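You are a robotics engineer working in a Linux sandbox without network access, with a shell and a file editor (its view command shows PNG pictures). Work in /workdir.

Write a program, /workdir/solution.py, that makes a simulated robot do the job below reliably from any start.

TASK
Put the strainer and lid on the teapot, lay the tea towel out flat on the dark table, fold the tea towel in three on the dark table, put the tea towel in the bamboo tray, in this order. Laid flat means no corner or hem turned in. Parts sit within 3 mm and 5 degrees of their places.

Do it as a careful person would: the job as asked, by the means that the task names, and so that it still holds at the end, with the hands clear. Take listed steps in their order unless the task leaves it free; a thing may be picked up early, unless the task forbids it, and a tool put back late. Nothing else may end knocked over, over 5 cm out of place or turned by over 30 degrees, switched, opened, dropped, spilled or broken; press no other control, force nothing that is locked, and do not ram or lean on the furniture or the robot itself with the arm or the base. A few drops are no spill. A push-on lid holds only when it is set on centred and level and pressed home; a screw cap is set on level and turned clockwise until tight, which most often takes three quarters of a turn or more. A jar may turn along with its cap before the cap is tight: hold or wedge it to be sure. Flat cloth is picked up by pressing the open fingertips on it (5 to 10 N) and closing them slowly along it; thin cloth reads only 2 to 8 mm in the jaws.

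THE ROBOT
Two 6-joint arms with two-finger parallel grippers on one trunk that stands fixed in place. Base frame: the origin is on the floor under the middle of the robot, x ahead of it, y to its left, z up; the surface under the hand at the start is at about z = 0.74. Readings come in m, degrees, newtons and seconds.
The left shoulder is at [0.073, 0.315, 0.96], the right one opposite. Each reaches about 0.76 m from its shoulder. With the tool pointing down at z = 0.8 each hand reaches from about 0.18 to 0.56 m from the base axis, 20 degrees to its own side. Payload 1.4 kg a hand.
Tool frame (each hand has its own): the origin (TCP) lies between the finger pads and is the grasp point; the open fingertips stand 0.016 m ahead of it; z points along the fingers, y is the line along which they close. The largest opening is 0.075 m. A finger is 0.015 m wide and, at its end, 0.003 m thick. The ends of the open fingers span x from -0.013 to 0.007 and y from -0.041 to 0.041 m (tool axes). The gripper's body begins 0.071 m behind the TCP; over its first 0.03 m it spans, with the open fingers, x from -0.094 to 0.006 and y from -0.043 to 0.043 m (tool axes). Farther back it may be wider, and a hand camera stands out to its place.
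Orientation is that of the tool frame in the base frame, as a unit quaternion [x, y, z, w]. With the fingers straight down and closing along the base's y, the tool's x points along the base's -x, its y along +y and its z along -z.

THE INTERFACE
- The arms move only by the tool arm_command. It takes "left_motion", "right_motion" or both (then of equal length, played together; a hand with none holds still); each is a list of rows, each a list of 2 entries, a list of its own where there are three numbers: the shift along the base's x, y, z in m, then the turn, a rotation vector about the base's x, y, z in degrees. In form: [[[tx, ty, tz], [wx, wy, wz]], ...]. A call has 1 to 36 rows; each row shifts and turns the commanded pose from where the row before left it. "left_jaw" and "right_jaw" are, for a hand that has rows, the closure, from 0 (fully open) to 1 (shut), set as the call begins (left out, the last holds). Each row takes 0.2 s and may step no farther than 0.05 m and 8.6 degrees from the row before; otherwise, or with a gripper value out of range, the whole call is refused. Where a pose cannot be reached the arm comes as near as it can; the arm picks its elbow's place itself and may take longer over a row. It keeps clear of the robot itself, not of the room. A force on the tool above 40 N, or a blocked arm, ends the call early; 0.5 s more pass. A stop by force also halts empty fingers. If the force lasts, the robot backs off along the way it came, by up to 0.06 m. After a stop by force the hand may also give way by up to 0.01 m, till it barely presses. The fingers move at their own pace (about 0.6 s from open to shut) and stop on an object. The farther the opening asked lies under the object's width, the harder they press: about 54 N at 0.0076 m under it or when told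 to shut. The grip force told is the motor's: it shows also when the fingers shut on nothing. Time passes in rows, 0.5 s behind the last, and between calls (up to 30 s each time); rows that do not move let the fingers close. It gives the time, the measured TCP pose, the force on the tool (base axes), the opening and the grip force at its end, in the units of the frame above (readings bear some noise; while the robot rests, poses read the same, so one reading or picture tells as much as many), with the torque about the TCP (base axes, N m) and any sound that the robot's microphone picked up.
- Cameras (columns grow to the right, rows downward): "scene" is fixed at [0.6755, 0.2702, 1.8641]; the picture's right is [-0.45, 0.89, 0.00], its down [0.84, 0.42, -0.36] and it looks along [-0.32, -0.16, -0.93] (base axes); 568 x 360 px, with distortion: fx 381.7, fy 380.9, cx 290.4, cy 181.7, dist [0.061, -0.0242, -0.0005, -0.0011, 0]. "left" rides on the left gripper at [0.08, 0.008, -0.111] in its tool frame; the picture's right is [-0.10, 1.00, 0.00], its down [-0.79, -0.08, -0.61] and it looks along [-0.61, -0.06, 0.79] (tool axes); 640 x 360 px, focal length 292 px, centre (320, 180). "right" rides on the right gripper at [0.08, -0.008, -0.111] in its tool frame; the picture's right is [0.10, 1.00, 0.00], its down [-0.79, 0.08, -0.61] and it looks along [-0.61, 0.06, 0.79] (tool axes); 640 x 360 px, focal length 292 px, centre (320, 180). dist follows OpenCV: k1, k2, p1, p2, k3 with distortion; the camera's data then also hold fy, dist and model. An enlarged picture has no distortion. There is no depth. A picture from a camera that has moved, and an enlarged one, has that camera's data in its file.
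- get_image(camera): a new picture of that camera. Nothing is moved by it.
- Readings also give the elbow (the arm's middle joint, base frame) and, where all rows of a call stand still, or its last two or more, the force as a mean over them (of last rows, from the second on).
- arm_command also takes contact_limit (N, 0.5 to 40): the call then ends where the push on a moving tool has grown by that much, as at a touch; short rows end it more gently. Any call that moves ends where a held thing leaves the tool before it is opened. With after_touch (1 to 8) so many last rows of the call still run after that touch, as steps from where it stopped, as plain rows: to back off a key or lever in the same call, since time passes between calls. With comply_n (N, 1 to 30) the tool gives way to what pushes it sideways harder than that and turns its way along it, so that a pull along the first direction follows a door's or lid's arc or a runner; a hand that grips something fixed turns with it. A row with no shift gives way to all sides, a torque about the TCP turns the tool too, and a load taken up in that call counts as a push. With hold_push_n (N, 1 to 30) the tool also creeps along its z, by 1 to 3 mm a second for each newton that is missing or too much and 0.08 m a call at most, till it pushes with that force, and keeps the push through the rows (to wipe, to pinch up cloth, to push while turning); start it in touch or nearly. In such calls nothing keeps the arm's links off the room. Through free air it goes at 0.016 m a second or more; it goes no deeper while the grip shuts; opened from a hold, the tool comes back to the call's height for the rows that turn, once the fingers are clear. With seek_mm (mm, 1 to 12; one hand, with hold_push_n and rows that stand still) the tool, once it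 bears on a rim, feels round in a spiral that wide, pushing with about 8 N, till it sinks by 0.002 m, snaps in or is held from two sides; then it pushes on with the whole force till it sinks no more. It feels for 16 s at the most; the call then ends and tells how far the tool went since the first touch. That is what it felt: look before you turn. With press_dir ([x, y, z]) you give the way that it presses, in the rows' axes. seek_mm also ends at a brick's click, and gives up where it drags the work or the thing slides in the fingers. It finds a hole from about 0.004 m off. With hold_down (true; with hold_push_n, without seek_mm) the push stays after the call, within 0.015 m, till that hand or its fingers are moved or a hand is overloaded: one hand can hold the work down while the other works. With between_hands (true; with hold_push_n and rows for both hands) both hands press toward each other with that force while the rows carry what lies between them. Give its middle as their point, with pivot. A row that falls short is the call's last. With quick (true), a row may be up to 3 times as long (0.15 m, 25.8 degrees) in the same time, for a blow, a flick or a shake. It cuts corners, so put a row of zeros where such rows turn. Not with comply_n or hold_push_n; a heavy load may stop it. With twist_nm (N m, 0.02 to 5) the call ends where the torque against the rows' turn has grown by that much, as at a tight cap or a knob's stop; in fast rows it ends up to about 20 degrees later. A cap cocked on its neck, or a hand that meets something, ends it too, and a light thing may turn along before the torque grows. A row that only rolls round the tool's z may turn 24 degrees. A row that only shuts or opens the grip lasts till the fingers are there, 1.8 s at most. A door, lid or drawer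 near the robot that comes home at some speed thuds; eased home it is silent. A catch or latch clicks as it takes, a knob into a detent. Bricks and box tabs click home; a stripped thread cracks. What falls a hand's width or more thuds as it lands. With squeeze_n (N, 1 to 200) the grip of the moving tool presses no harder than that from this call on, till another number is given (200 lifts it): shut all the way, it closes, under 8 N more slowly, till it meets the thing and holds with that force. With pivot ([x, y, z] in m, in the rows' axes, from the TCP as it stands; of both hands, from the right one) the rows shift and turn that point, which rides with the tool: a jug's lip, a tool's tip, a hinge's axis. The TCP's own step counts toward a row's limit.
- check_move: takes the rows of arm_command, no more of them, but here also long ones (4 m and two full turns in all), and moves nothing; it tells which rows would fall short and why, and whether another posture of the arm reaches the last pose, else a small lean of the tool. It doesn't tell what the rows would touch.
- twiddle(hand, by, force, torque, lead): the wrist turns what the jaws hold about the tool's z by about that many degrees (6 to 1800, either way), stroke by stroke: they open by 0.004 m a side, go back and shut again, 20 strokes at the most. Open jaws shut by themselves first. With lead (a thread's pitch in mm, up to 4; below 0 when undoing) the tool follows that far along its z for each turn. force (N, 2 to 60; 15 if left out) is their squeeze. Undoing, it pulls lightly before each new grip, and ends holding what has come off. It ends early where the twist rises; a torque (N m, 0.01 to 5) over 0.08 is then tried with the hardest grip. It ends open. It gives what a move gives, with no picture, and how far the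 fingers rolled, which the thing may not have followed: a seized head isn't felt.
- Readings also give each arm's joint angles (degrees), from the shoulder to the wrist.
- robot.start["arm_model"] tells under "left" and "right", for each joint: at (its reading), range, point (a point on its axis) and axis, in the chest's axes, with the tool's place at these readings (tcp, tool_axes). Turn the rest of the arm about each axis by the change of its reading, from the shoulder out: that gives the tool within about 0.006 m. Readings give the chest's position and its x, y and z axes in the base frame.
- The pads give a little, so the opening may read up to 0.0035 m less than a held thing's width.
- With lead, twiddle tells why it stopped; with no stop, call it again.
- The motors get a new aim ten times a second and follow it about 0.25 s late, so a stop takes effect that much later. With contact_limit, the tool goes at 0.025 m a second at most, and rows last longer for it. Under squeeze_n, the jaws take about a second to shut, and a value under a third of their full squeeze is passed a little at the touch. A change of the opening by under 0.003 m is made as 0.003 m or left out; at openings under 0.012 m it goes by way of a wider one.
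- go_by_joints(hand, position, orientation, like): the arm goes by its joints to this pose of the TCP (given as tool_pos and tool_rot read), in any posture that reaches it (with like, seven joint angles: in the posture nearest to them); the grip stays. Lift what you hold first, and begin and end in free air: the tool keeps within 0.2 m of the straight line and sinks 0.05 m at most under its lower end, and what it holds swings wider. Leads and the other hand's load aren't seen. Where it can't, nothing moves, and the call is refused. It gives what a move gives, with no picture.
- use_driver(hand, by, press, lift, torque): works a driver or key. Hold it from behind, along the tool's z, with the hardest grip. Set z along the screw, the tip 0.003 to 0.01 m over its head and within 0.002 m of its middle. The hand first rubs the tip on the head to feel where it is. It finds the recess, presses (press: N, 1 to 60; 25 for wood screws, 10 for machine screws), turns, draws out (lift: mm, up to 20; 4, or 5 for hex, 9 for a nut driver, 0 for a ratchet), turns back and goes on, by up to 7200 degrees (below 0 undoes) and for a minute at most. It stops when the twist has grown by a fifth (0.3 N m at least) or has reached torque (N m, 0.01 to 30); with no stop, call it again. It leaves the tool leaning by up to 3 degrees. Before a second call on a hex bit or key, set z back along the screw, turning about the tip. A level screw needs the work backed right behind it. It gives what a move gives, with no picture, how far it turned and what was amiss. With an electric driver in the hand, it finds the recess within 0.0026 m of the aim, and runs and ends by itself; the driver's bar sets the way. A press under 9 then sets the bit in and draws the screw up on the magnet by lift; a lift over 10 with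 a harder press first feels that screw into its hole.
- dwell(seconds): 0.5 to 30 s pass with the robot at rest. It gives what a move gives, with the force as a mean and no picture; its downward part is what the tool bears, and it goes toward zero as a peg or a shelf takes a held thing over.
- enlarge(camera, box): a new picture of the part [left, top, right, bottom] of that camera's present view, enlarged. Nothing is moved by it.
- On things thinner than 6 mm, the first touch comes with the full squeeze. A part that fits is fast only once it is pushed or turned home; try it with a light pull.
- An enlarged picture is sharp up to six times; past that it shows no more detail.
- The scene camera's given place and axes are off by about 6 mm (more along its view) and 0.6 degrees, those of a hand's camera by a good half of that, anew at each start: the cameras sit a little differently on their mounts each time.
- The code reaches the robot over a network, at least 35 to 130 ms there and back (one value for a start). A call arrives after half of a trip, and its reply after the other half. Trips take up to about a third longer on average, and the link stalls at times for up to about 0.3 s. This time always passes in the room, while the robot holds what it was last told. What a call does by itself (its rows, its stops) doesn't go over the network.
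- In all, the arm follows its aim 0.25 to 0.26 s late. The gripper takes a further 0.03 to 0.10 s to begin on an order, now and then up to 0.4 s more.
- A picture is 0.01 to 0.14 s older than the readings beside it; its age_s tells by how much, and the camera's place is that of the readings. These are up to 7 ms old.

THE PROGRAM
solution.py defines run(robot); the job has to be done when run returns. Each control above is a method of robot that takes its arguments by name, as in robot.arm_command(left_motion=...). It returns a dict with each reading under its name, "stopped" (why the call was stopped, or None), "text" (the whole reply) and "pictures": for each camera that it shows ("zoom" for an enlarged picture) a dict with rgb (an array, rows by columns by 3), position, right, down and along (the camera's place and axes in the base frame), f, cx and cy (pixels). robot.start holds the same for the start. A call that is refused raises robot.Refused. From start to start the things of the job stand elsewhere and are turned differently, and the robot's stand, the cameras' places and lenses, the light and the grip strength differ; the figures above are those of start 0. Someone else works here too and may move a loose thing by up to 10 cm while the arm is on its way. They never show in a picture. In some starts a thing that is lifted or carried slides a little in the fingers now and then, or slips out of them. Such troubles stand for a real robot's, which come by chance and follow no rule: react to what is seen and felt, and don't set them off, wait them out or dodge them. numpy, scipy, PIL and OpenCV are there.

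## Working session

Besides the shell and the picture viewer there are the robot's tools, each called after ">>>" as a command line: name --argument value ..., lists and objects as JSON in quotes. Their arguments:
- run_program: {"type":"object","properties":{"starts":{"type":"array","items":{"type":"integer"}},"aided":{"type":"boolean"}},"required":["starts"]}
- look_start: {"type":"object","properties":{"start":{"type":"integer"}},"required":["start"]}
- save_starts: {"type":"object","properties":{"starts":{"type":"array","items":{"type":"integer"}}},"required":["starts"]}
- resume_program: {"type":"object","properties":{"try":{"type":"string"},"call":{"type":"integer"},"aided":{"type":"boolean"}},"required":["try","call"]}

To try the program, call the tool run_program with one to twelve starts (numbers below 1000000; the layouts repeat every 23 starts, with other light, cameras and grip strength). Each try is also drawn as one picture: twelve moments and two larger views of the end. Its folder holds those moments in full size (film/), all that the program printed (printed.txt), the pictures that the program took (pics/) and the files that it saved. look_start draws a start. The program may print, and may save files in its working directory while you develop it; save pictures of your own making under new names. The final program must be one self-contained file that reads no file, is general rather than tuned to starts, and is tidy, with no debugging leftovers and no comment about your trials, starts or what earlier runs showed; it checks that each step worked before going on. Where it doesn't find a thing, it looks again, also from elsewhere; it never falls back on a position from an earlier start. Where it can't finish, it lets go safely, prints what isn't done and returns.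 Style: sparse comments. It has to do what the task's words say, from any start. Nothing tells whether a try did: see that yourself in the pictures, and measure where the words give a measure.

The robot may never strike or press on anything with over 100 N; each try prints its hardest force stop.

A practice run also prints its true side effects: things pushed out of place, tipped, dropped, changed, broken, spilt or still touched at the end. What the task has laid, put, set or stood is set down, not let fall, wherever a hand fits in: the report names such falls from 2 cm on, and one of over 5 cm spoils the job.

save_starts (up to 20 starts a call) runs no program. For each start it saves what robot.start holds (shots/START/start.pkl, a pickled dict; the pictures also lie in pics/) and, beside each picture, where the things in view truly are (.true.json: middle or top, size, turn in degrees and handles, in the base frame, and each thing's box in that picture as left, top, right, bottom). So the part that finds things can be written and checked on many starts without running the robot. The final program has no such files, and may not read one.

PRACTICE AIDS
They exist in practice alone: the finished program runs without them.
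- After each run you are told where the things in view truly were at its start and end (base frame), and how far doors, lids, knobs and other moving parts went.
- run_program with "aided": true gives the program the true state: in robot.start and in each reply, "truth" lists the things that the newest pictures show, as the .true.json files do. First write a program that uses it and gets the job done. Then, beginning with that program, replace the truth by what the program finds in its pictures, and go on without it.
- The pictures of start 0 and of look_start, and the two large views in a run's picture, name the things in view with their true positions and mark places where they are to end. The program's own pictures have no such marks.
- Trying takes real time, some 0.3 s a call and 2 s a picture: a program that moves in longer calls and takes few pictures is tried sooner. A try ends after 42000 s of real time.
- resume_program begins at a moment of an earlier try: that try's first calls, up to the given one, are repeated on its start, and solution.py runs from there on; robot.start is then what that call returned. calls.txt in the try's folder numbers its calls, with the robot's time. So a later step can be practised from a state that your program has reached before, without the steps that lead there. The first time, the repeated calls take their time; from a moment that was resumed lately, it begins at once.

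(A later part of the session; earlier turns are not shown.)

```bash
cd /workdir && wc -l src/*.py exp/_dev.py && ls exp runs | head -100
```

```text
  197 src/a_base.py
  180 src/b_see.py
  174 src/c_rig.py
  164 src/d_room.py
  115 src/e_shape.py
  260 src/f_towel.py
  126 exp/_dev.py
 1216 total
exp:
_dev.py
e1.py
e10.py
e11.py
e12.py
e2.py
e3.py
e4.py
e5.py
e6.py
e7.py
e8.py
e9.py

runs:
003_start0
004_start0
005_start0
005_start3
006_start0
006_start1
006_start2
006_start3
006_start5
006_start6
007_start0
007_start10
007_start2
007_start5
008_start10
009_start0
009_start10
009_start13
009_start14
009_start16
009_start19
009_start2
009_start5
009_start6
009_start9
010_start0
010_start13
010_start16
010_start2
010_start5
010_start9
011_start9
012_start0
013_start9
014_start0
015_start9
016_start9
```

```bash
cd /workdir && cat src/a_base.py src/b_see.py
```

```text
"""Closes the teapot, then spreads, folds and stows the tea towel."""
import collections
import copy
import itertools

import cv2
import numpy as np
from scipy import linalg, ndimage, optimize
from scipy.spatial.transform import Rotation, Slerp

HANDS = ("left", "right")
OTHER = {"left": "right", "right": "left"}
SIDE = {"left": 1, "right": -1}
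UP = np.array([0.0, 0.0, 1.0])
TIP = 0.016
TABLE = 0.74


class Failure(Exception):
    """A step can't be finished."""


class Mishap(Exception):
    """A move went wrong; the step can be tried again."""


def unit(v):
    v = np.asarray(v, float)
    return v / (np.linalg.norm(v, axis=-1, keepdims=True) + 1e-12)


def norm(v):
    return np.linalg.norm(v, axis=-1)


def dot(a, b):
    return (a * b).sum(-1)


def left_of(v):
    return np.stack([-v[..., 1], v[..., 0]], -1)


def at(xy, z):
    return np.array([xy[0], xy[1], z], float)


def heading(deg):
    return np.stack([np.cos(np.radians(deg)), np.sin(np.radians(deg))], -1)


def bearing(v):
    return float(np.degrees(np.arctan2(v[1], v[0])))


def over(value, limit, scale):
    """A cost that is zero up to the limit and one a scale beyond it."""
    return (np.maximum(0, (value - limit) / scale)) ** 2


def wrap(deg):
    return (deg + 180.0) % 360.0 - 180.0


def turn(rotvec_deg):
    return Rotation.from_rotvec(rotvec_deg, degrees=True).as_matrix()


def turn_of(matrix):
    return Rotation.from_matrix(matrix).as_rotvec(degrees=True)


def tool(yaw=0.0, lean=0.0, roll=0.0):
    """Fingers down, leaning toward the heading yaw, closing across it."""
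    return turn([0, 0, yaw]) @ turn([0, 180 - lean, 0]) @ turn([roll, 0, 0])


class View:
    """A picture and the pinhole camera that took it."""

    def __init__(self, pic):
        self.rgb = np.ascontiguousarray(pic["rgb"], np.uint8)
        self.pos = np.array(pic["position"], float)
        u, _, vt = np.linalg.svd(np.column_stack([pic["right"], pic["down"], pic["along"]]))
        self.rot = u @ vt
        self.f = np.array([pic["f"], pic.get("fy", pic["f"])], float)
        self.c = np.array([pic["cx"], pic["cy"]], float) - 0.5
        if "dist" in pic:
            k = np.array([[self.f[0], 0, self.c[0]], [0, self.f[1], self.c[1]], [0, 0, 1]])
            self.rgb = cv2.undistort(self.rgb, k, np.array(pic["dist"], float))

    def pixel(self, p):
        q = (np.asarray(p, float) - self.pos) @ self.rot
        return q[..., :2] / np.maximum(q[..., 2:], 1e-3) * self.f + self.c

    def ray(self, px):
        q = (np.asarray(px, float) - self.c) / self.f
        return np.concatenate([q, np.ones_like(q[..., :1])], -1) @ self.rot.T

    def point(self, px, z):
        d = self.ray(px)
        return self.pos + d * ((z - self.pos[2]) / np.minimum(d[..., 2], -1e-3))[..., None]

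    def sample(self, image, points):
        px = self.pixel(points).astype(np.float32)
        return cv2.remap(image, px[..., 0], px[..., 1], cv2.INTER_LINEAR)

    def moved(self, error, pivot):
        """The same picture from a camera turned (degrees) about pivot and shifted (mm)."""
        view = copy.copy(self)
        r = turn(error[:3])
        view.rot, view.pos = r @ self.rot, pivot + r @ (self.pos - pivot) + error[3:] / 1000
        return view


class Grid:
    """A level raster on the table; rows run along x, columns along y."""

    def __init__(self, low, high, cell):
        self.low, self.cell = np.array(low, float), cell
        self.shape = tuple(np.round((np.array(high) - self.low) / cell).astype(int))

    def points(self, z=TABLE):
        xy = self.place(np.indices(self.shape).transpose(1, 2, 0))
        return np.dstack([xy, np.full(self.shape, z)])

    def place(self, index):
        return self.low + np.asarray(index) * self.cell

    def index(self, p):
        return (np.asarray(p)[..., :2] - self.low) / self.cell

    def read(self, image, p):
        u = self.index(p)
        return ndimage.map_coordinates(image, [u[..., 0].ravel(), u[..., 1].ravel()], order=1).reshape(u.shape[:-1])


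class Arm:
    """Closed-form kinematics, with the dimensions taken from the robot's arm model."""

    STIFFNESS = np.array([80, 80, 80, 20, 20, 20])

    def __init__(self, model, chest):
        p = np.array(model["point"]) + chest
        axis = np.array(model["axis"])
        axes = np.array(model["tool_axes"]).T
        self.base = p[0, :2]
        self.side = np.sign(axis[0, 2])
        self.shoulder = np.array([norm(p[1, :2] - p[0, :2]), p[1, 2]])
        self.upper, self.fore = norm(p[3] - p[1]), norm(p[4] - p[3])
        centre = p[5] + axis[5] * ((p[6] - p[5]) @ axis[5])
        self.link = norm(centre - p[4])
        self.wrist = axes.T @ (centre - np.array(model["tcp"]) - chest)
        bend = np.degrees(np.arccos(unit(p[3] - p[1]) @ unit(p[4] - p[3])))
        self.kink = model["at"][3] - bend
        self.range = np.array(model["range"])[[0, 1, 3, 4, 5, 6]]
        self.range[2, 0] = -180

    def solve(self, pos, rot):
        """For one pose or many: joint angles, the joints' axes and places, and the reach to spare."""
        x, y, z = np.moveaxis(rot, -1, 0)
        w = pos + rot @ self.wrist
        out = unit((w - at(self.base, 0)) * [1, 1, 0])
        across = np.cross(UP, out)
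        pitch = np.arctan2(dot(z, out), z[..., 2]) % (2 * np.pi)

        def pitched(angle):
            return np.sin(angle)[..., None] * out + np.cos(angle)[..., None] * UP

        shoulder = at(self.base, self.shoulder[1]) + out * self.shoulder[0]
        d = w - self.link * pitched(pitch) - shoulder
        c = np.clip((dot(d, d) - self.upper ** 2 - self.fore ** 2) / (2 * self.upper * self.fore), -1, 1)
        bend = np.arccos(c)
        lift = np.arctan2(dot(d, out), d[..., 2]) - np.arctan2(self.fore * np.sin(bend), self.upper + self.fore * c)
        hinge = pitched(pitch - np.pi / 2)
        q = np.degrees(np.stack([self.side * np.arctan2(out[..., 1], out[..., 0]), lift, bend, pitch - lift - bend,
                                 np.arccos(np.clip(-dot(z, across), -1, 1)),
                                 np.arctan2(dot(y, hinge), -dot(x, hinge))], -1))
        q[..., 2:4] += [self.kink, -self.kink]
        axes = np.stack([0 * z + UP, across, across, across, hinge, z], -2)
        foot = 0 * w + at(self.base, 0)
        places = np.stack([foot, shoulder, shoulder + self.upper * pitched(lift), shoulder + d, w, w], -2)
        return q, axes, places, self.upper + self.fore - norm(d)

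    def margin(self, pos, rot):
        """Joint angles, and the room to the nearest joint limit, full stretch or the trunk; 2 mm count as a degree."""
        q, axes, places, slack = self.solve(pos, rot)
        heel = places[..., 4, :] - 0.08 * axes[..., 4, :] + 0.03 * rot[..., 2]
        front = np.min([pos[..., 0] + 0.05, places[..., 4, 0], heel[..., 0] + 0.08], 0)
        slack = np.minimum(slack, 0.018 + front - np.interp(pos[..., 2], [0.8, 0.88], [0.27, 0.2]))
        return q, np.minimum(np.minimum(q - self.range[:, 0], self.range[:, 1] - q).min(-1), slack * 500)

    def give(self, pos, rot, force):
        """How far the soft joints let the fingertips yield to a force on them."""
        _, axes, places, _ = self.solve(pos, rot)
        lever = np.cross(axes, pos + TIP * rot[:, 2] - places)
        return lever.T @ (lever @ force / self.STIFFNESS)


def blur(image, sigma):
    return cv2.GaussianBlur(np.asarray(image, np.float32), (0, 0), sigma)


def disc(radius):
    return cv2.getStructuringElement(cv2.MORPH_ELLIPSE, (2 * radius + 1,) * 2)


def morph(mask, operation, radius):
    return cv2.morphologyEx(mask.astype(np.uint8), operation, disc(radius)) > 0


def blobs(mask, least=1):
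    """The connected parts of a mask, largest first."""
    _, labels, stats, _ = cv2.connectedComponentsWithStats(mask.astype(np.uint8))
    order = 1 + np.argsort(-stats[1:, cv2.CC_STAT_AREA])
    return [labels == k for k in order[:12] if stats[k, cv2.CC_STAT_AREA] >= least]


class Colours:
    """Masks of a picture by log colour ratios, which shading leaves alone."""

    def __init__(self, rgb, sigma=1.0):
        r, self.light, b = np.log(blur(rgb, sigma) + 1).transpose(2, 0, 1)
        self.warm, self.leafy = r - b, self.light - (r + b) / 2
        lit = self.light > 3.2
        self.blue = lit & (self.warm < -0.27) & (self.leafy > -0.07) & (self.light > 3.7)
        self.green = lit & (self.leafy > 0.075) & (abs(self.warm) < 0.2)
        self.bamboo = lit & (self.warm > 0.5) & (self.leafy > 0.06)
        self.wood = lit & (self.warm > 0.13) & (self.leafy < 0.03)


def grain(view, grid):
    """The table's grain from above, at even contrast, and its mask."""
    colours = Colours(view.rgb, 1.5)
    points = grid.points()
    steep = norm(points - view.pos) < 2.1 * (view.pos[2] - TABLE)
    wood = morph(morph(colours.wood, cv2.MORPH_OPEN, 3), cv2.MORPH_ERODE, 3)
    mask = ((view.sample(wood.astype(np.float32), points) > 0.99) & steep).astype(np.float32)
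    image = blur(view.rgb, max(0.3, 0.4 * grid.cell * view.f[0] / (view.pos[2] - TABLE)))
    level = view.sample(np.log(np.maximum(image[..., 0] - 0.6 * image[..., 2], 0) + 8), points)

    def mean(values, across, along):
        sigma = np.array([across, along]) / grid.cell
        return ndimage.gaussian_filter(values * mask, sigma) / (ndimage.gaussian_filter(mask, sigma) + 1e-4)

    band = mean(level, 0.0015, 0.003) - mean(level, 0.007, 0.007)
    return band / np.sqrt(mean(band ** 2, 0.012, 0.012) + 1e-5) * mask, mask


def white_or_blue(c):
    """Blue checks, and whatever has the colour of the white ones between them."""
    blue = morph(c.blue, cv2.MORPH_OPEN, 1)
    near = morph(blue, cv2.MORPH_DILATE, 4) & ~blue
    if blue.sum() < 30:
        return blue
    white = near & (c.light > np.percentile(c.light[near], 80))
    warm, light = np.median(c.warm[white]), np.median(c.light[white])
    pale = (c.warm < warm + 0.13) & (c.light > light - 0.55)
    shaded = (c.warm < warm + 0.04) & (c.light > light - 1.0)
    return blue | (pale | shaded) & ~c.green


class Ground:
    """The table as the scene camera shows it, for placing the hand cameras."""

    def __init__(self):
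        self.grid = Grid([0.0, -1.0], [1.1, 1.0], 0.002)
        self.grain = np.zeros(self.grid.shape, np.float32)

    def add(self, view):
        band, _ = grain(view, self.grid)
        frame = np.pad(np.ones(np.array(view.rgb.shape[:2]) - 12, np.float32), 6)
        inside = view.sample(frame, self.grid.points()) > 0.99
        self.grain[inside] = band[inside]

    def locate(self, view, pivot, mean, spread):
        """The error of a hand camera's pose, given a prior for it; None if the match is poor."""
        guess = view.moved(mean, pivot)
        corner = np.round(self.grid.index(guess.point([320, 90], TABLE))).astype(int) - 100
        reach = int(np.clip(np.sqrt(spread[3:5, 3:5].trace()), 5, 30) * 1.2)
        corner = np.clip(corner, reach, np.array(self.grid.shape) - 200 - reach)
        grid = Grid(self.grid.place(corner), self.grid.place(corner + 200), self.grid.cell)
        band, mask = grain(guess, grid)
        if mask.sum() < 1500:
            return None
        around = self.grain[corner[0] - reach:corner[0] + 200 + reach, corner[1] - reach:corner[1] + 200 + reach]
        quad = np.array([[40, 40], [40, 160], [160, 160], [160, 40]], np.float32)
        quad_px = guess.pixel(np.c_[grid.place(quad), np.full(4, TABLE)])
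        count = int(np.clip(np.sqrt(np.linalg.det(spread[:3, :3])) * 20, 25, 600))
        weight = np.linalg.inv(np.linalg.cholesky(spread))
        starts = []
        for error in np.random.default_rng(0).multivariate_normal(mean, spread, count):
            error[3:5] = mean[3:5]
            target = grid.index(view.moved(error, pivot).point(quad_px, TABLE)).astype(np.float32)
            warped = cv2.warpPerspective(band, cv2.getPerspectiveTransform(quad[:, ::-1].copy(), target[:, ::-1].copy()), (200, 200))
            _, best, _, (j, i) = cv2.minMaxLoc(cv2.matchTemplate(around, warped, cv2.TM_CCORR))
            error[3:5] += (np.array([i, j]) - reach) * grid.cell * 1000
            starts.append((best / np.sqrt((warped ** 2).sum() + 1), error))
        cells = np.argwhere(mask > 0)
        cells = cells[::max(1, len(cells) // 5000)]
        px, seen = guess.pixel(np.c_[grid.place(cells), np.full(len(cells), TABLE)]), band[tuple(cells.T)]
        scale = np.sqrt(mask.sum() / len(cells) / 25)

        def expected(error):
            return self.grid.read(self.grain, view.moved(error, pivot).point(px, TABLE))

        def residual(error):
            return np.r_[(expected(error) - 0.7 * seen) * scale / 0.7, weight @ (error - mean)]

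        def slope(error):
            steps = np.diag([0.05] * 3 + [0.3] * 3)
            return np.stack([(residual(error + e) - residual(error - e)) / (2 * e.sum()) for e in steps], 1)

        fits = [optimize.least_squares(residual, error, slope, x_scale=[0.3] * 3 + [1] * 3, max_nfev=20)
                for _, error in sorted(starts, key=lambda s: -s[0])[:6]]
        fit = max(fits, key=lambda f: np.corrcoef(expected(f.x), seen)[0, 1] - 0.002 * (f.fun[-6:] ** 2).sum())
        match = np.corrcoef(expected(fit.x), seen)[0, 1]
        if not match > 0.45:
            return None
        return fit.x, np.linalg.inv(fit.jac[:-6].T @ fit.jac[:-6] + 1e-3 * np.eye(6)), match


def fingertips(views):
    """Pixels of the two open fingertips, from several pictures of one hand camera."""
    votes = []
    for view in views:
        c = Colours(view.rgb, 0.7)
        inner = np.zeros(c.light.shape, bool)
        inner[205:235, 212:228] = inner[205:235, 412:428] = True
        warm, light = np.median(c.warm[inner]), np.median(c.light[inner])
        votes.append((abs(c.warm - warm) < 0.14) & (c.light < light + 0.55))
    mask = morph(np.mean(votes, 0) > 0.6, cv2.MORPH_OPEN, 1)
    tips = []
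    for left in (200, 360):
        parts = [b for b in blobs(mask[100:200, left:left + 80], 200) if b[-1].any()]
        if not parts:
            return None
        rows, columns = np.nonzero(parts[0])
        tips.append([left + columns[rows < rows.min() + 3].mean(), 100 + rows.min() - 0.5])
    return np.array(tips)


class Drift:
    """Learns how far a hand truly is from its reading: joint offsets plus a local rest."""

    LOCAL = np.diag([0.4, 0.4, 0.3, 2.0, 2.5, 2.0]) ** 2
    NOISE = np.diag([0.25, 0.25, 0.2, 1.0, 2.0, 1.0]) ** 2

    def __init__(self, arm):
        self.arm = arm
        self.poses, self.errors, self.spreads = [], [], []
        self.inverse = None

    def describe(self, pos, rot):
        q, axes, places, _ = self.arm.solve(pos, rot)
        axes = np.r_[1.8 * axes, np.diag([0.5, 0.5, 1.0])]
        places = np.r_[places, [[0.45, 0, TABLE]] * 3]
        twists = np.c_[axes, np.cross(np.radians(axes), pos - places) * 1000]
        return q, np.r_[twists, np.c_[np.zeros((3, 3)), np.diag([13, 13, 6])]].T

    def kernel(self, a, b):
        return a[1] @ b[1].T + self.LOCAL * np.exp(-0.5 * (((a[0] - b[0]) / 25) ** 2).sum())

    def predict(self, pos, rot):
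        here = self.describe(pos, rot)
        spread = self.kernel(here, here) + self.NOISE
        if not self.poses:
            return np.zeros(6), spread
        k = np.hstack([self.kernel(here, other) for other in self.poses])
        return k @ self.inverse @ np.concatenate(self.errors), spread - k @ self.inverse @ k.T

    def add(self, pos, rot, error, spread):
        self.poses.append(self.describe(pos, rot))
        self.errors.append(error)
        self.spreads.append(spread + self.NOISE)
        k = np.block([[self.kernel(a, b) for b in self.poses] for a in self.poses])
        self.inverse = np.linalg.inv(k + linalg.block_diag(*self.spreads))
```

```bash
cd /workdir && cat src/c_rig.py src/d_room.py
```

```text
class Rig:
    """The robot, with hand poses and hand pictures in the scene camera's frame."""

    FINGERTIPS = np.array([[0.0055, -0.0404, TIP], [0.0055, 0.0404, TIP]])

    def __init__(self, robot):
        self.robot = robot
        self.state = robot.start
        chest = np.array(robot.start["chest position"])
        self.arms = {h: Arm(robot.start["arm_model"][h], chest) for h in HANDS}
        self.drift = {h: Drift(self.arms[h]) for h in HANDS}
        self.mount = {h: np.zeros(3) for h in HANDS}
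        self.scene = View(robot.start["pictures"]["scene"])
        self.ground = Ground()
        self.aim = {h: self.reading(h) for h in HANDS}

    def call(self, name, **args):
        reply = getattr(self.robot, name)(**args)
        if "left_tool_pos" in reply:
            self.state = reply
        return reply

    def reading(self, hand):
        return np.array(self.state[hand + "_tool_pos"]), Rotation.from_quat(self.state[hand + "_tool_rot"]).as_matrix()

    def pose(self, hand):
        pos, rot = self.reading(hand)
        error = self.drift[hand].predict(pos, rot)[0]
        return pos + error[3:] / 1000, turn(error[:3]) @ rot

    def pos(self, hand):
        return self.pose(hand)[0]

    def tip(self, hand):
        pos, rot = self.pose(hand)
        return pos + TIP * rot[:, 2]

    def rot(self, hand):
        return self.pose(hand)[1]

    def as_read(self, hand, pos, rot):
        error = self.drift[hand].predict(pos, rot)[0]
        return pos - error[3:] / 1000, turn(-error[:3]) @ rot

    def force(self, hand):
        return np.array(self.state.get(hand + "_mean force") or self.state[hand + "_wrist_force"])

    def width(self, hand):
        return self.state[hand + "_gripper_width"]

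    def picture(self, camera, box=None):
        if box is None:
            view = View(self.call("get_image", camera=camera)["pictures"][camera])
        else:
            view = View(self.call("enlarge", camera=camera, box=[int(round(b)) for b in box])["pictures"]["zoom"])
        if camera in HANDS:
            view.pos = view.pos + self.reading(camera)[1] @ self.mount[camera]
        return view

    def placed(self, hand, view):
        pos, rot = self.reading(hand)
        return view.moved(self.drift[hand].predict(pos, rot)[0], pos)

    def look(self, camera, box=None):
        view = self.picture(camera, box)
        return self.placed(camera, view) if camera in HANDS else view

    def close_up(self, camera, points, whole=None):
        """An enlarged picture that just holds the given points."""
        whole = whole or self.scene
        px = whole.pixel(points).reshape(-1, 2)
        size = np.array(whole.rgb.shape[1::-1])
        half = size / 2 * np.clip((np.ptp(px, axis=0) / size).max(), 1 / 6, 1)
        middle = np.clip((px.min(0) + px.max(0)) / 2, half, size - half)
        return self.look(camera, np.r_[middle - half, middle + half])

    def learn(self, hand, view, pos, rot):
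        mean, spread = self.drift[hand].predict(pos, rot)
        found = self.ground.locate(view, pos, mean, spread * 2)
        if found:
            self.drift[hand].add(pos, rot, *found[:2])
        return found

    def sight(self, hand):
        """A hand picture that also refines where the hand is."""
        view = self.picture(hand)
        self.learn(hand, view, *self.reading(hand))
        return self.placed(hand, view)

    def fit_mount(self, hand, shots):
        tips = fingertips([view for view, _, _ in shots])
        if tips is None:
            return False
        view, pos, rot = shots[0]

        def residual(shift):
            return np.r_[(view.pixel(pos + (self.FINGERTIPS - shift / 1000) @ rot.T) - tips).ravel(), shift / 4]

        fit = optimize.least_squares(residual, np.zeros(3))
        if abs(fit.fun).max() > 3:
            return False
        self.mount[hand] = self.mount[hand] + fit.x / 1000
        for view, _, rot in shots:
            view.pos = view.pos + rot @ fit.x / 1000
        return True

    def settle(self, hands=HANDS):
        """For hands at rest in free air: the next move starts from where they have got to."""
        self.aim.update({h: self.reading(h) for h in hands})

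    def send(self, rows, jaws=None, **options):
        """Plays rows of any number; returns why they were stopped, if they were."""
        count = len(next(iter(rows.values())))
        for first in range(0, count, 36):
            args = {h + "_motion": [[np.round(t, 5).tolist(), np.round(w, 3).tolist()]
                                    for t, w in r[first:first + 36]] for h, r in rows.items()}
            args.update({h + "_jaw": float(j) for h, j in (jaws or {}).items()})
            reply = self.call("arm_command", **args, **options)
            stopped = reply["stopped"] or ("fell short" if "out of reach" in reply["text"] else None)
            if stopped:
                self.settle(rows)
                return stopped
            for h, r in rows.items():
                for t, w in r[first:first + 36]:
                    self.aim[h] = self.aim[h][0] + t, turn(w) @ self.aim[h][1]
        return None

    def move(self, paths, step=0.048, swing=8.4, jaws=None, **options):
        """Takes each hand through its poses (position, rotation), the hands in step."""
        keys = {h: [self.aim[h]] + [self.as_read(h, *pose) for pose in path] for h, path in paths.items()}
        places = {h: np.array([pos for pos, _ in k]) for h, k in keys.items()}
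        turns = {h: Rotation.from_matrix([rot for _, rot in k]) for h, k in keys.items()}
        legs = np.max([np.maximum(norm(np.diff(places[h], axis=0)) / step,
                                  np.degrees((turns[h][1:] * turns[h][:-1].inv()).magnitude()) / swing) for h in keys], 0)
        clock = np.r_[0, np.cumsum(legs + 1e-6)]
        ticks = np.linspace(0, clock[-1], int(np.ceil(clock[-1])) + 1)
        rows = {}
        for h in keys:
            spots = np.stack([np.interp(ticks, clock, c) for c in places[h].T], 1)
            rots = Slerp(clock, turns[h])(ticks)
            rows[h] = list(zip(np.diff(spots, axis=0), (rots[1:] * rots[:-1].inv()).as_rotvec(degrees=True)))
        return self.send(rows, jaws, **options)

    def shift(self, shifts, step=0.02, **options):
        n = max(1, int(np.ceil(max(norm(by) for by in shifts.values()) / step)))
        return self.send({h: [(np.array(by) / n, np.zeros(3))] * n for h, by in shifts.items()}, **options)

    def jaws(self, closure, rows=1, **options):
        return self.send({h: [(np.zeros(3), np.zeros(3))] * rows for h in closure}, closure, **options)

    def polar(self, hand, angle, radius, z, lean=0.0):
        """A pose by its bearing (outward is positive) and distance from the arm's foot."""
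        yaw = angle if hand == "left" else -angle
        return at(self.arms[hand].base + radius * heading(yaw), z), tool(yaw, lean)

    def park(self, hands=HANDS):
        return self.move({h: [self.polar(h, 65, 0.26, 1.0)] for h in hands})

    def calibrate(self):
        """Finds each hand camera's place from its fingertips, and each hand's from the table's grain."""
        for x in (0.35, 0.6):
            for y in (-0.35, 0.0, 0.35):
                self.ground.add(self.close_up("scene", Grid([x - 0.14, y - 0.18], [x + 0.28, y + 0.36], 0.02).points()[:15, :19]))
        shots = {h: [] for h in HANDS}
        for angle, radius, z in ((10, 0.3, 0.97), (-10, 0.36, 0.93), (-25, 0.42, 0.9)):
            self.move({h: [self.polar(h, angle, radius, z)] for h in HANDS}, jaws=dict.fromkeys(HANDS, 0))
            for h in HANDS:
                shots[h].append((self.picture(h), *self.reading(h)))
        for h in HANDS:
            self.fit_mount(h, shots[h])
            for shot in shots[h]:
                self.learn(h, *shot)


class Room:
    """What stands on the table, as the scene camera shows it."""

    RIM = TABLE + 0.022
    POT_TOP = TABLE + 0.076

    def __init__(self):
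        self.near = self.far = self.ends = None
        self.tray = self.pot = None
        self.pot_axis = np.array([1.0, 0.0])
        self.parts = {}

    def survey(self, view):
        grid = Grid([0.0, -1.0], [1.1, 1.0], 0.002)
        colours = Colours(view.rgb)

        def parts(mask, z, least):
            flat = view.sample(mask.astype(np.float32), grid.points(z)) > 0.5
            return blobs(flat, least / grid.cell ** 2)

        for top in parts(morph(colours.wood | colours.bamboo, cv2.MORPH_OPEN, 2), TABLE, 0.15)[:1]:
            xs = grid.low[0] + grid.cell * np.nonzero(top.sum(1) * grid.cell > 0.15)[0]
            ys = grid.low[1] + grid.cell * np.nonzero(top.sum(0) * grid.cell > 0.1)[0]
            self.near, self.far, self.ends = xs[0], max(xs[-1], xs[0] + 0.5), ys[[0, -1]]
        if self.near is None:
            return
        for tray in parts(morph(colours.bamboo, cv2.MORPH_CLOSE, 2), self.RIM - 0.006, 0.05)[:1]:
            middle, size, angle = cv2.minAreaRect(grid.place(np.argwhere(tray)).astype(np.float32))
            axis = heading(angle if size[0] > size[1] else angle + 90)
            self.tray = np.array(middle), axis * np.sign(axis[0]), np.array([max(size), min(size)]) / 2
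        green = morph(colours.green, cv2.MORPH_CLOSE, 1)
        for blob in parts(green, TABLE + 0.045, 0.001):
            blob = ndimage.binary_fill_holes(morph(blob, cv2.MORPH_CLOSE, 4))
            depth = cv2.distanceTransform(blob.astype(np.uint8), cv2.DIST_L2, 5) * grid.cell
            middle = grid.place(np.argwhere(depth > 0.85 * depth.max()).mean(0))
            if self.on_table(middle) < 0:
                continue
            if 0.04 < depth.max() < 0.065:
                spread = grid.place(np.argwhere(blob)) - middle
                self.pot, self.pot_axis = middle, np.linalg.eigh(spread.T @ spread)[1][:, 1]

    def on_table(self, p):
        """Level distance inward from the table's nearest edge."""
        return np.min([p[..., 0] - self.near, self.far - p[..., 0], p[..., 1] - self.ends[0], self.ends[1] - p[..., 1]], 0)

    def off_tray(self, p):
        """Level distance from the tray's rim, below zero inside it."""
        middle, axis, half = self.tray
        d = abs((p[..., :2] - middle) @ np.array([axis, left_of(axis)]).T) - half
        return norm(np.maximum(d, 0)) + np.minimum(d.max(-1), 0)

    def solids(self):
        """Upright cylinders (middle, radius, top) round the tea things."""
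        pot = [(self.pot, 0.053, self.POT_TOP + 0.005), (self.pot, 0.032, self.POT_TOP + 0.04)]
        pot += [(self.pot + s * self.pot_axis * 0.072, 0.025, self.POT_TOP) for s in (1, -1)]
        return pot + [(p[:2], 0.033, p[2]) for p in self.parts.values()]

    def off_things(self, p):
        return np.min([norm(p[..., :2] - middle) - radius for middle, radius, _ in self.solids()], 0)

    def clearance(self, p, solids=None):
        """Distance of points from the table, the wall behind it, the robot's stand and the things."""
        x, y, z = np.moveaxis(p, -1, 0)
        columns = [(norm(p[..., :2] - middle) - radius, top) for middle, radius, top in solids or self.solids()]
        columns += [(abs(self.off_tray(p) + 0.003) - 0.003, self.RIM), (np.maximum(x - 0.13, abs(y) - 0.4), 0.92)]
        gaps = [np.hypot(np.maximum(d, 0), np.maximum(z - top, 0)) + np.minimum(np.maximum(d, z - top), 0)
                for d, top in columns]
        return np.min(gaps + [z - TABLE, self.far - x], 0)


class Planner:
    """Chooses how a hand is turned along a path of its fingertips."""

    BODY = np.array([[x, y, -0.082, 0.012] for x in (-0.085, -0.044, -0.003) for y in (-0.04, 0.04)]
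                    + [[-0.02, y, -0.035, 0.012] for y in (-0.025, 0.025)]
                    + [[0.085, 0, -0.115, 0.025], [0.035, 0, -0.13, 0.015]]
                    + [[-0.044, 0, z, 0.04] for z in (-0.125, -0.175)])
    TRANSIT = 0.93

    def __init__(self, rig, room):
        self.rig, self.room = rig, room
        self.angles = np.array([(yaw, lean) for yaw in range(-180, 180, 5) for lean in (-36, -24, -12, 0, 10, 20, 30, 38)])
        self.level = np.array([tool(yaw, lean) for yaw, lean in self.angles])
        tilts = [turn(tilt * at(heading(side - 90), 0)) for tilt in range(10, 100, 10)
                 for side in (0, 25, -25, 50, -50, 90, -90, 135, -135, 180)]
        spins = [turn([0, 0, s * spin]) for spin in (0, 15, 30, 45, 65, 90, 120, 150) for s in (1, -1)][1:]
        self.changes = np.array([tilt @ spin for tilt in [np.eye(3)] + tilts for spin in spins])

    def strain(self, hand, tip, rots, other=None):
        """Joint angles, and a cost that is over one where limits, things or the other hand are in the way."""
        arm = self.rig.arms[hand]
        pos = tip - TIP * rots[..., 2]
        error = self.rig.drift[hand].predict(tip, tool(bearing(tip[:2] - arm.base), 20))[0]
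        q, margin = arm.margin(pos - error[3:] / 1000, turn(-error[:3]) @ rots)
        body = pos[..., None, :] + self.BODY[:, :3] @ np.swapaxes(rots, -1, -2)
        gap = (self.room.clearance(body) - self.BODY[:, 3]).min(-1)
        cost = over(-margin, -9, 7) + over(-gap, -0.018, 0.012)
        if other is not None:
            side = (body - (tip + other) / 2) @ unit((tip - other) * [1, 1, 0]) - self.BODY[:, 3]
            cost = cost + over(-side.min(-1), -0.02, 0.012) + over(-side[..., -1], -0.08, 0.012)
        return q, cost

    def grips(self, spots, slack=30.0):
        """Turns for pinches at (place, closing direction), clear of things and of each other; and their cost."""
        rots, total = {}, 0
        for hand, (spot, closing) in spots.items():
            other = at(spots[OTHER[hand]][0], TABLE) if len(spots) == 2 else None
            askew = abs(wrap(2 * (self.angles[:, 0] + 90 - bearing(closing)))) / 2
            (q, low), (_, high) = (self.strain(hand, at(spot, z), self.level, other) for z in (TABLE, TABLE + 0.06))
            cost = (askew / slack) ** 2 + (self.angles[:, 1] / 45) ** 2 + (q[:, 5] / 200) ** 2 + 2 * (low + high)
            rots[hand], total = self.level[cost.argmin()], total + cost.min()
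        return rots, total

    def route(self, hand, tips, wishes, others, end=None):
        """Poses through the tips that work the wrist little and keep near the wished turns."""
        best, joints, back = np.zeros(1), self.rig.arms[hand].solve(*self.rig.reading(hand))[0][None], []
        for k, (tip, wish, other) in enumerate(zip(tips, wishes, others)):
            outward = turn([0, 0, bearing(tip[:2] - self.rig.arms[hand].base)])
            rots = end[None] if end is not None and k == len(tips) - 1 else outward @ self.changes @ outward.T @ wish
            q, cost = self.strain(hand, tip, rots, other)
            cost = 4 * cost + 0.5 * (3 - np.einsum("nij,ij->n", rots, wish))
            keep = np.argsort(cost)[:500]
            total = best[:, None] + (((joints[:, None] - q[keep]) / 45) ** 2).sum(-1) + cost[keep]
            best, joints = total.min(0), q[keep]
            back.append((rots[keep], total.argmin(0)))
        path, k = [], best.argmin()
        for tip, (rots, previous) in zip(tips[::-1], back[::-1]):
            path.append((tip - TIP * rots[k][:, 2], rots[k]))
            k = previous[k]
        return path[::-1]

    def paths(self, tips, ends, exact=False):
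        """Poses that take the fingertips through their points while the hands turn toward the given ends."""
        tips = {h: np.r_[[self.rig.tip(h)], points] for h, points in tips.items()}
        legs = np.max([norm(np.diff(points, axis=0)) for points in tips.values()], 0)
        knots = np.concatenate([k + np.arange(1, n + 1) / n for k, n in enumerate(np.ceil(legs / 0.09 + 1e-6))])
        share = np.interp(knots, range(len(legs) + 1), np.r_[0, np.cumsum(legs + 1e-6)])
        tips = {h: np.stack([np.interp(knots, range(len(points)), c) for c in points.T], 1) for h, points in tips.items()}
        paths = {}
        for h, points in tips.items():
            start = self.rig.rot(h)
            change = turn_of(ends[h] @ start.T)
            wishes = [turn(change * s) @ start for s in share / share[-1]]
            paths[h] = self.route(h, points, wishes, tips.get(OTHER[h], [None] * len(points)), ends[h] if exact else None)
        return paths

    def follow(self, tips, ends, exact=False, **options):
        return self.rig.move(self.paths(tips, ends, exact), **options)

    def travel(self, goals, **options):
        """Brings hands over the things on the table to poses given as (fingertips, turn)."""
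        tips = {}
        for h, (tip, _) in goals.items():
            here = self.rig.tip(h)
            far = norm(tip[:2] - here[:2]) > 0.03
            tips[h] = [at(p, max(p[2], self.TRANSIT)) if far else p for p in (here, tip)] + [tip]
        stopped = self.follow(tips, {h: rot for h, (_, rot) in goals.items()}, exact=True, **options)
        self.rig.settle(goals)
        return stopped

    def park(self, hands=HANDS):
        return self.travel({h: self.rig.polar(h, 60, 0.27, 0.97) for h in hands})
```

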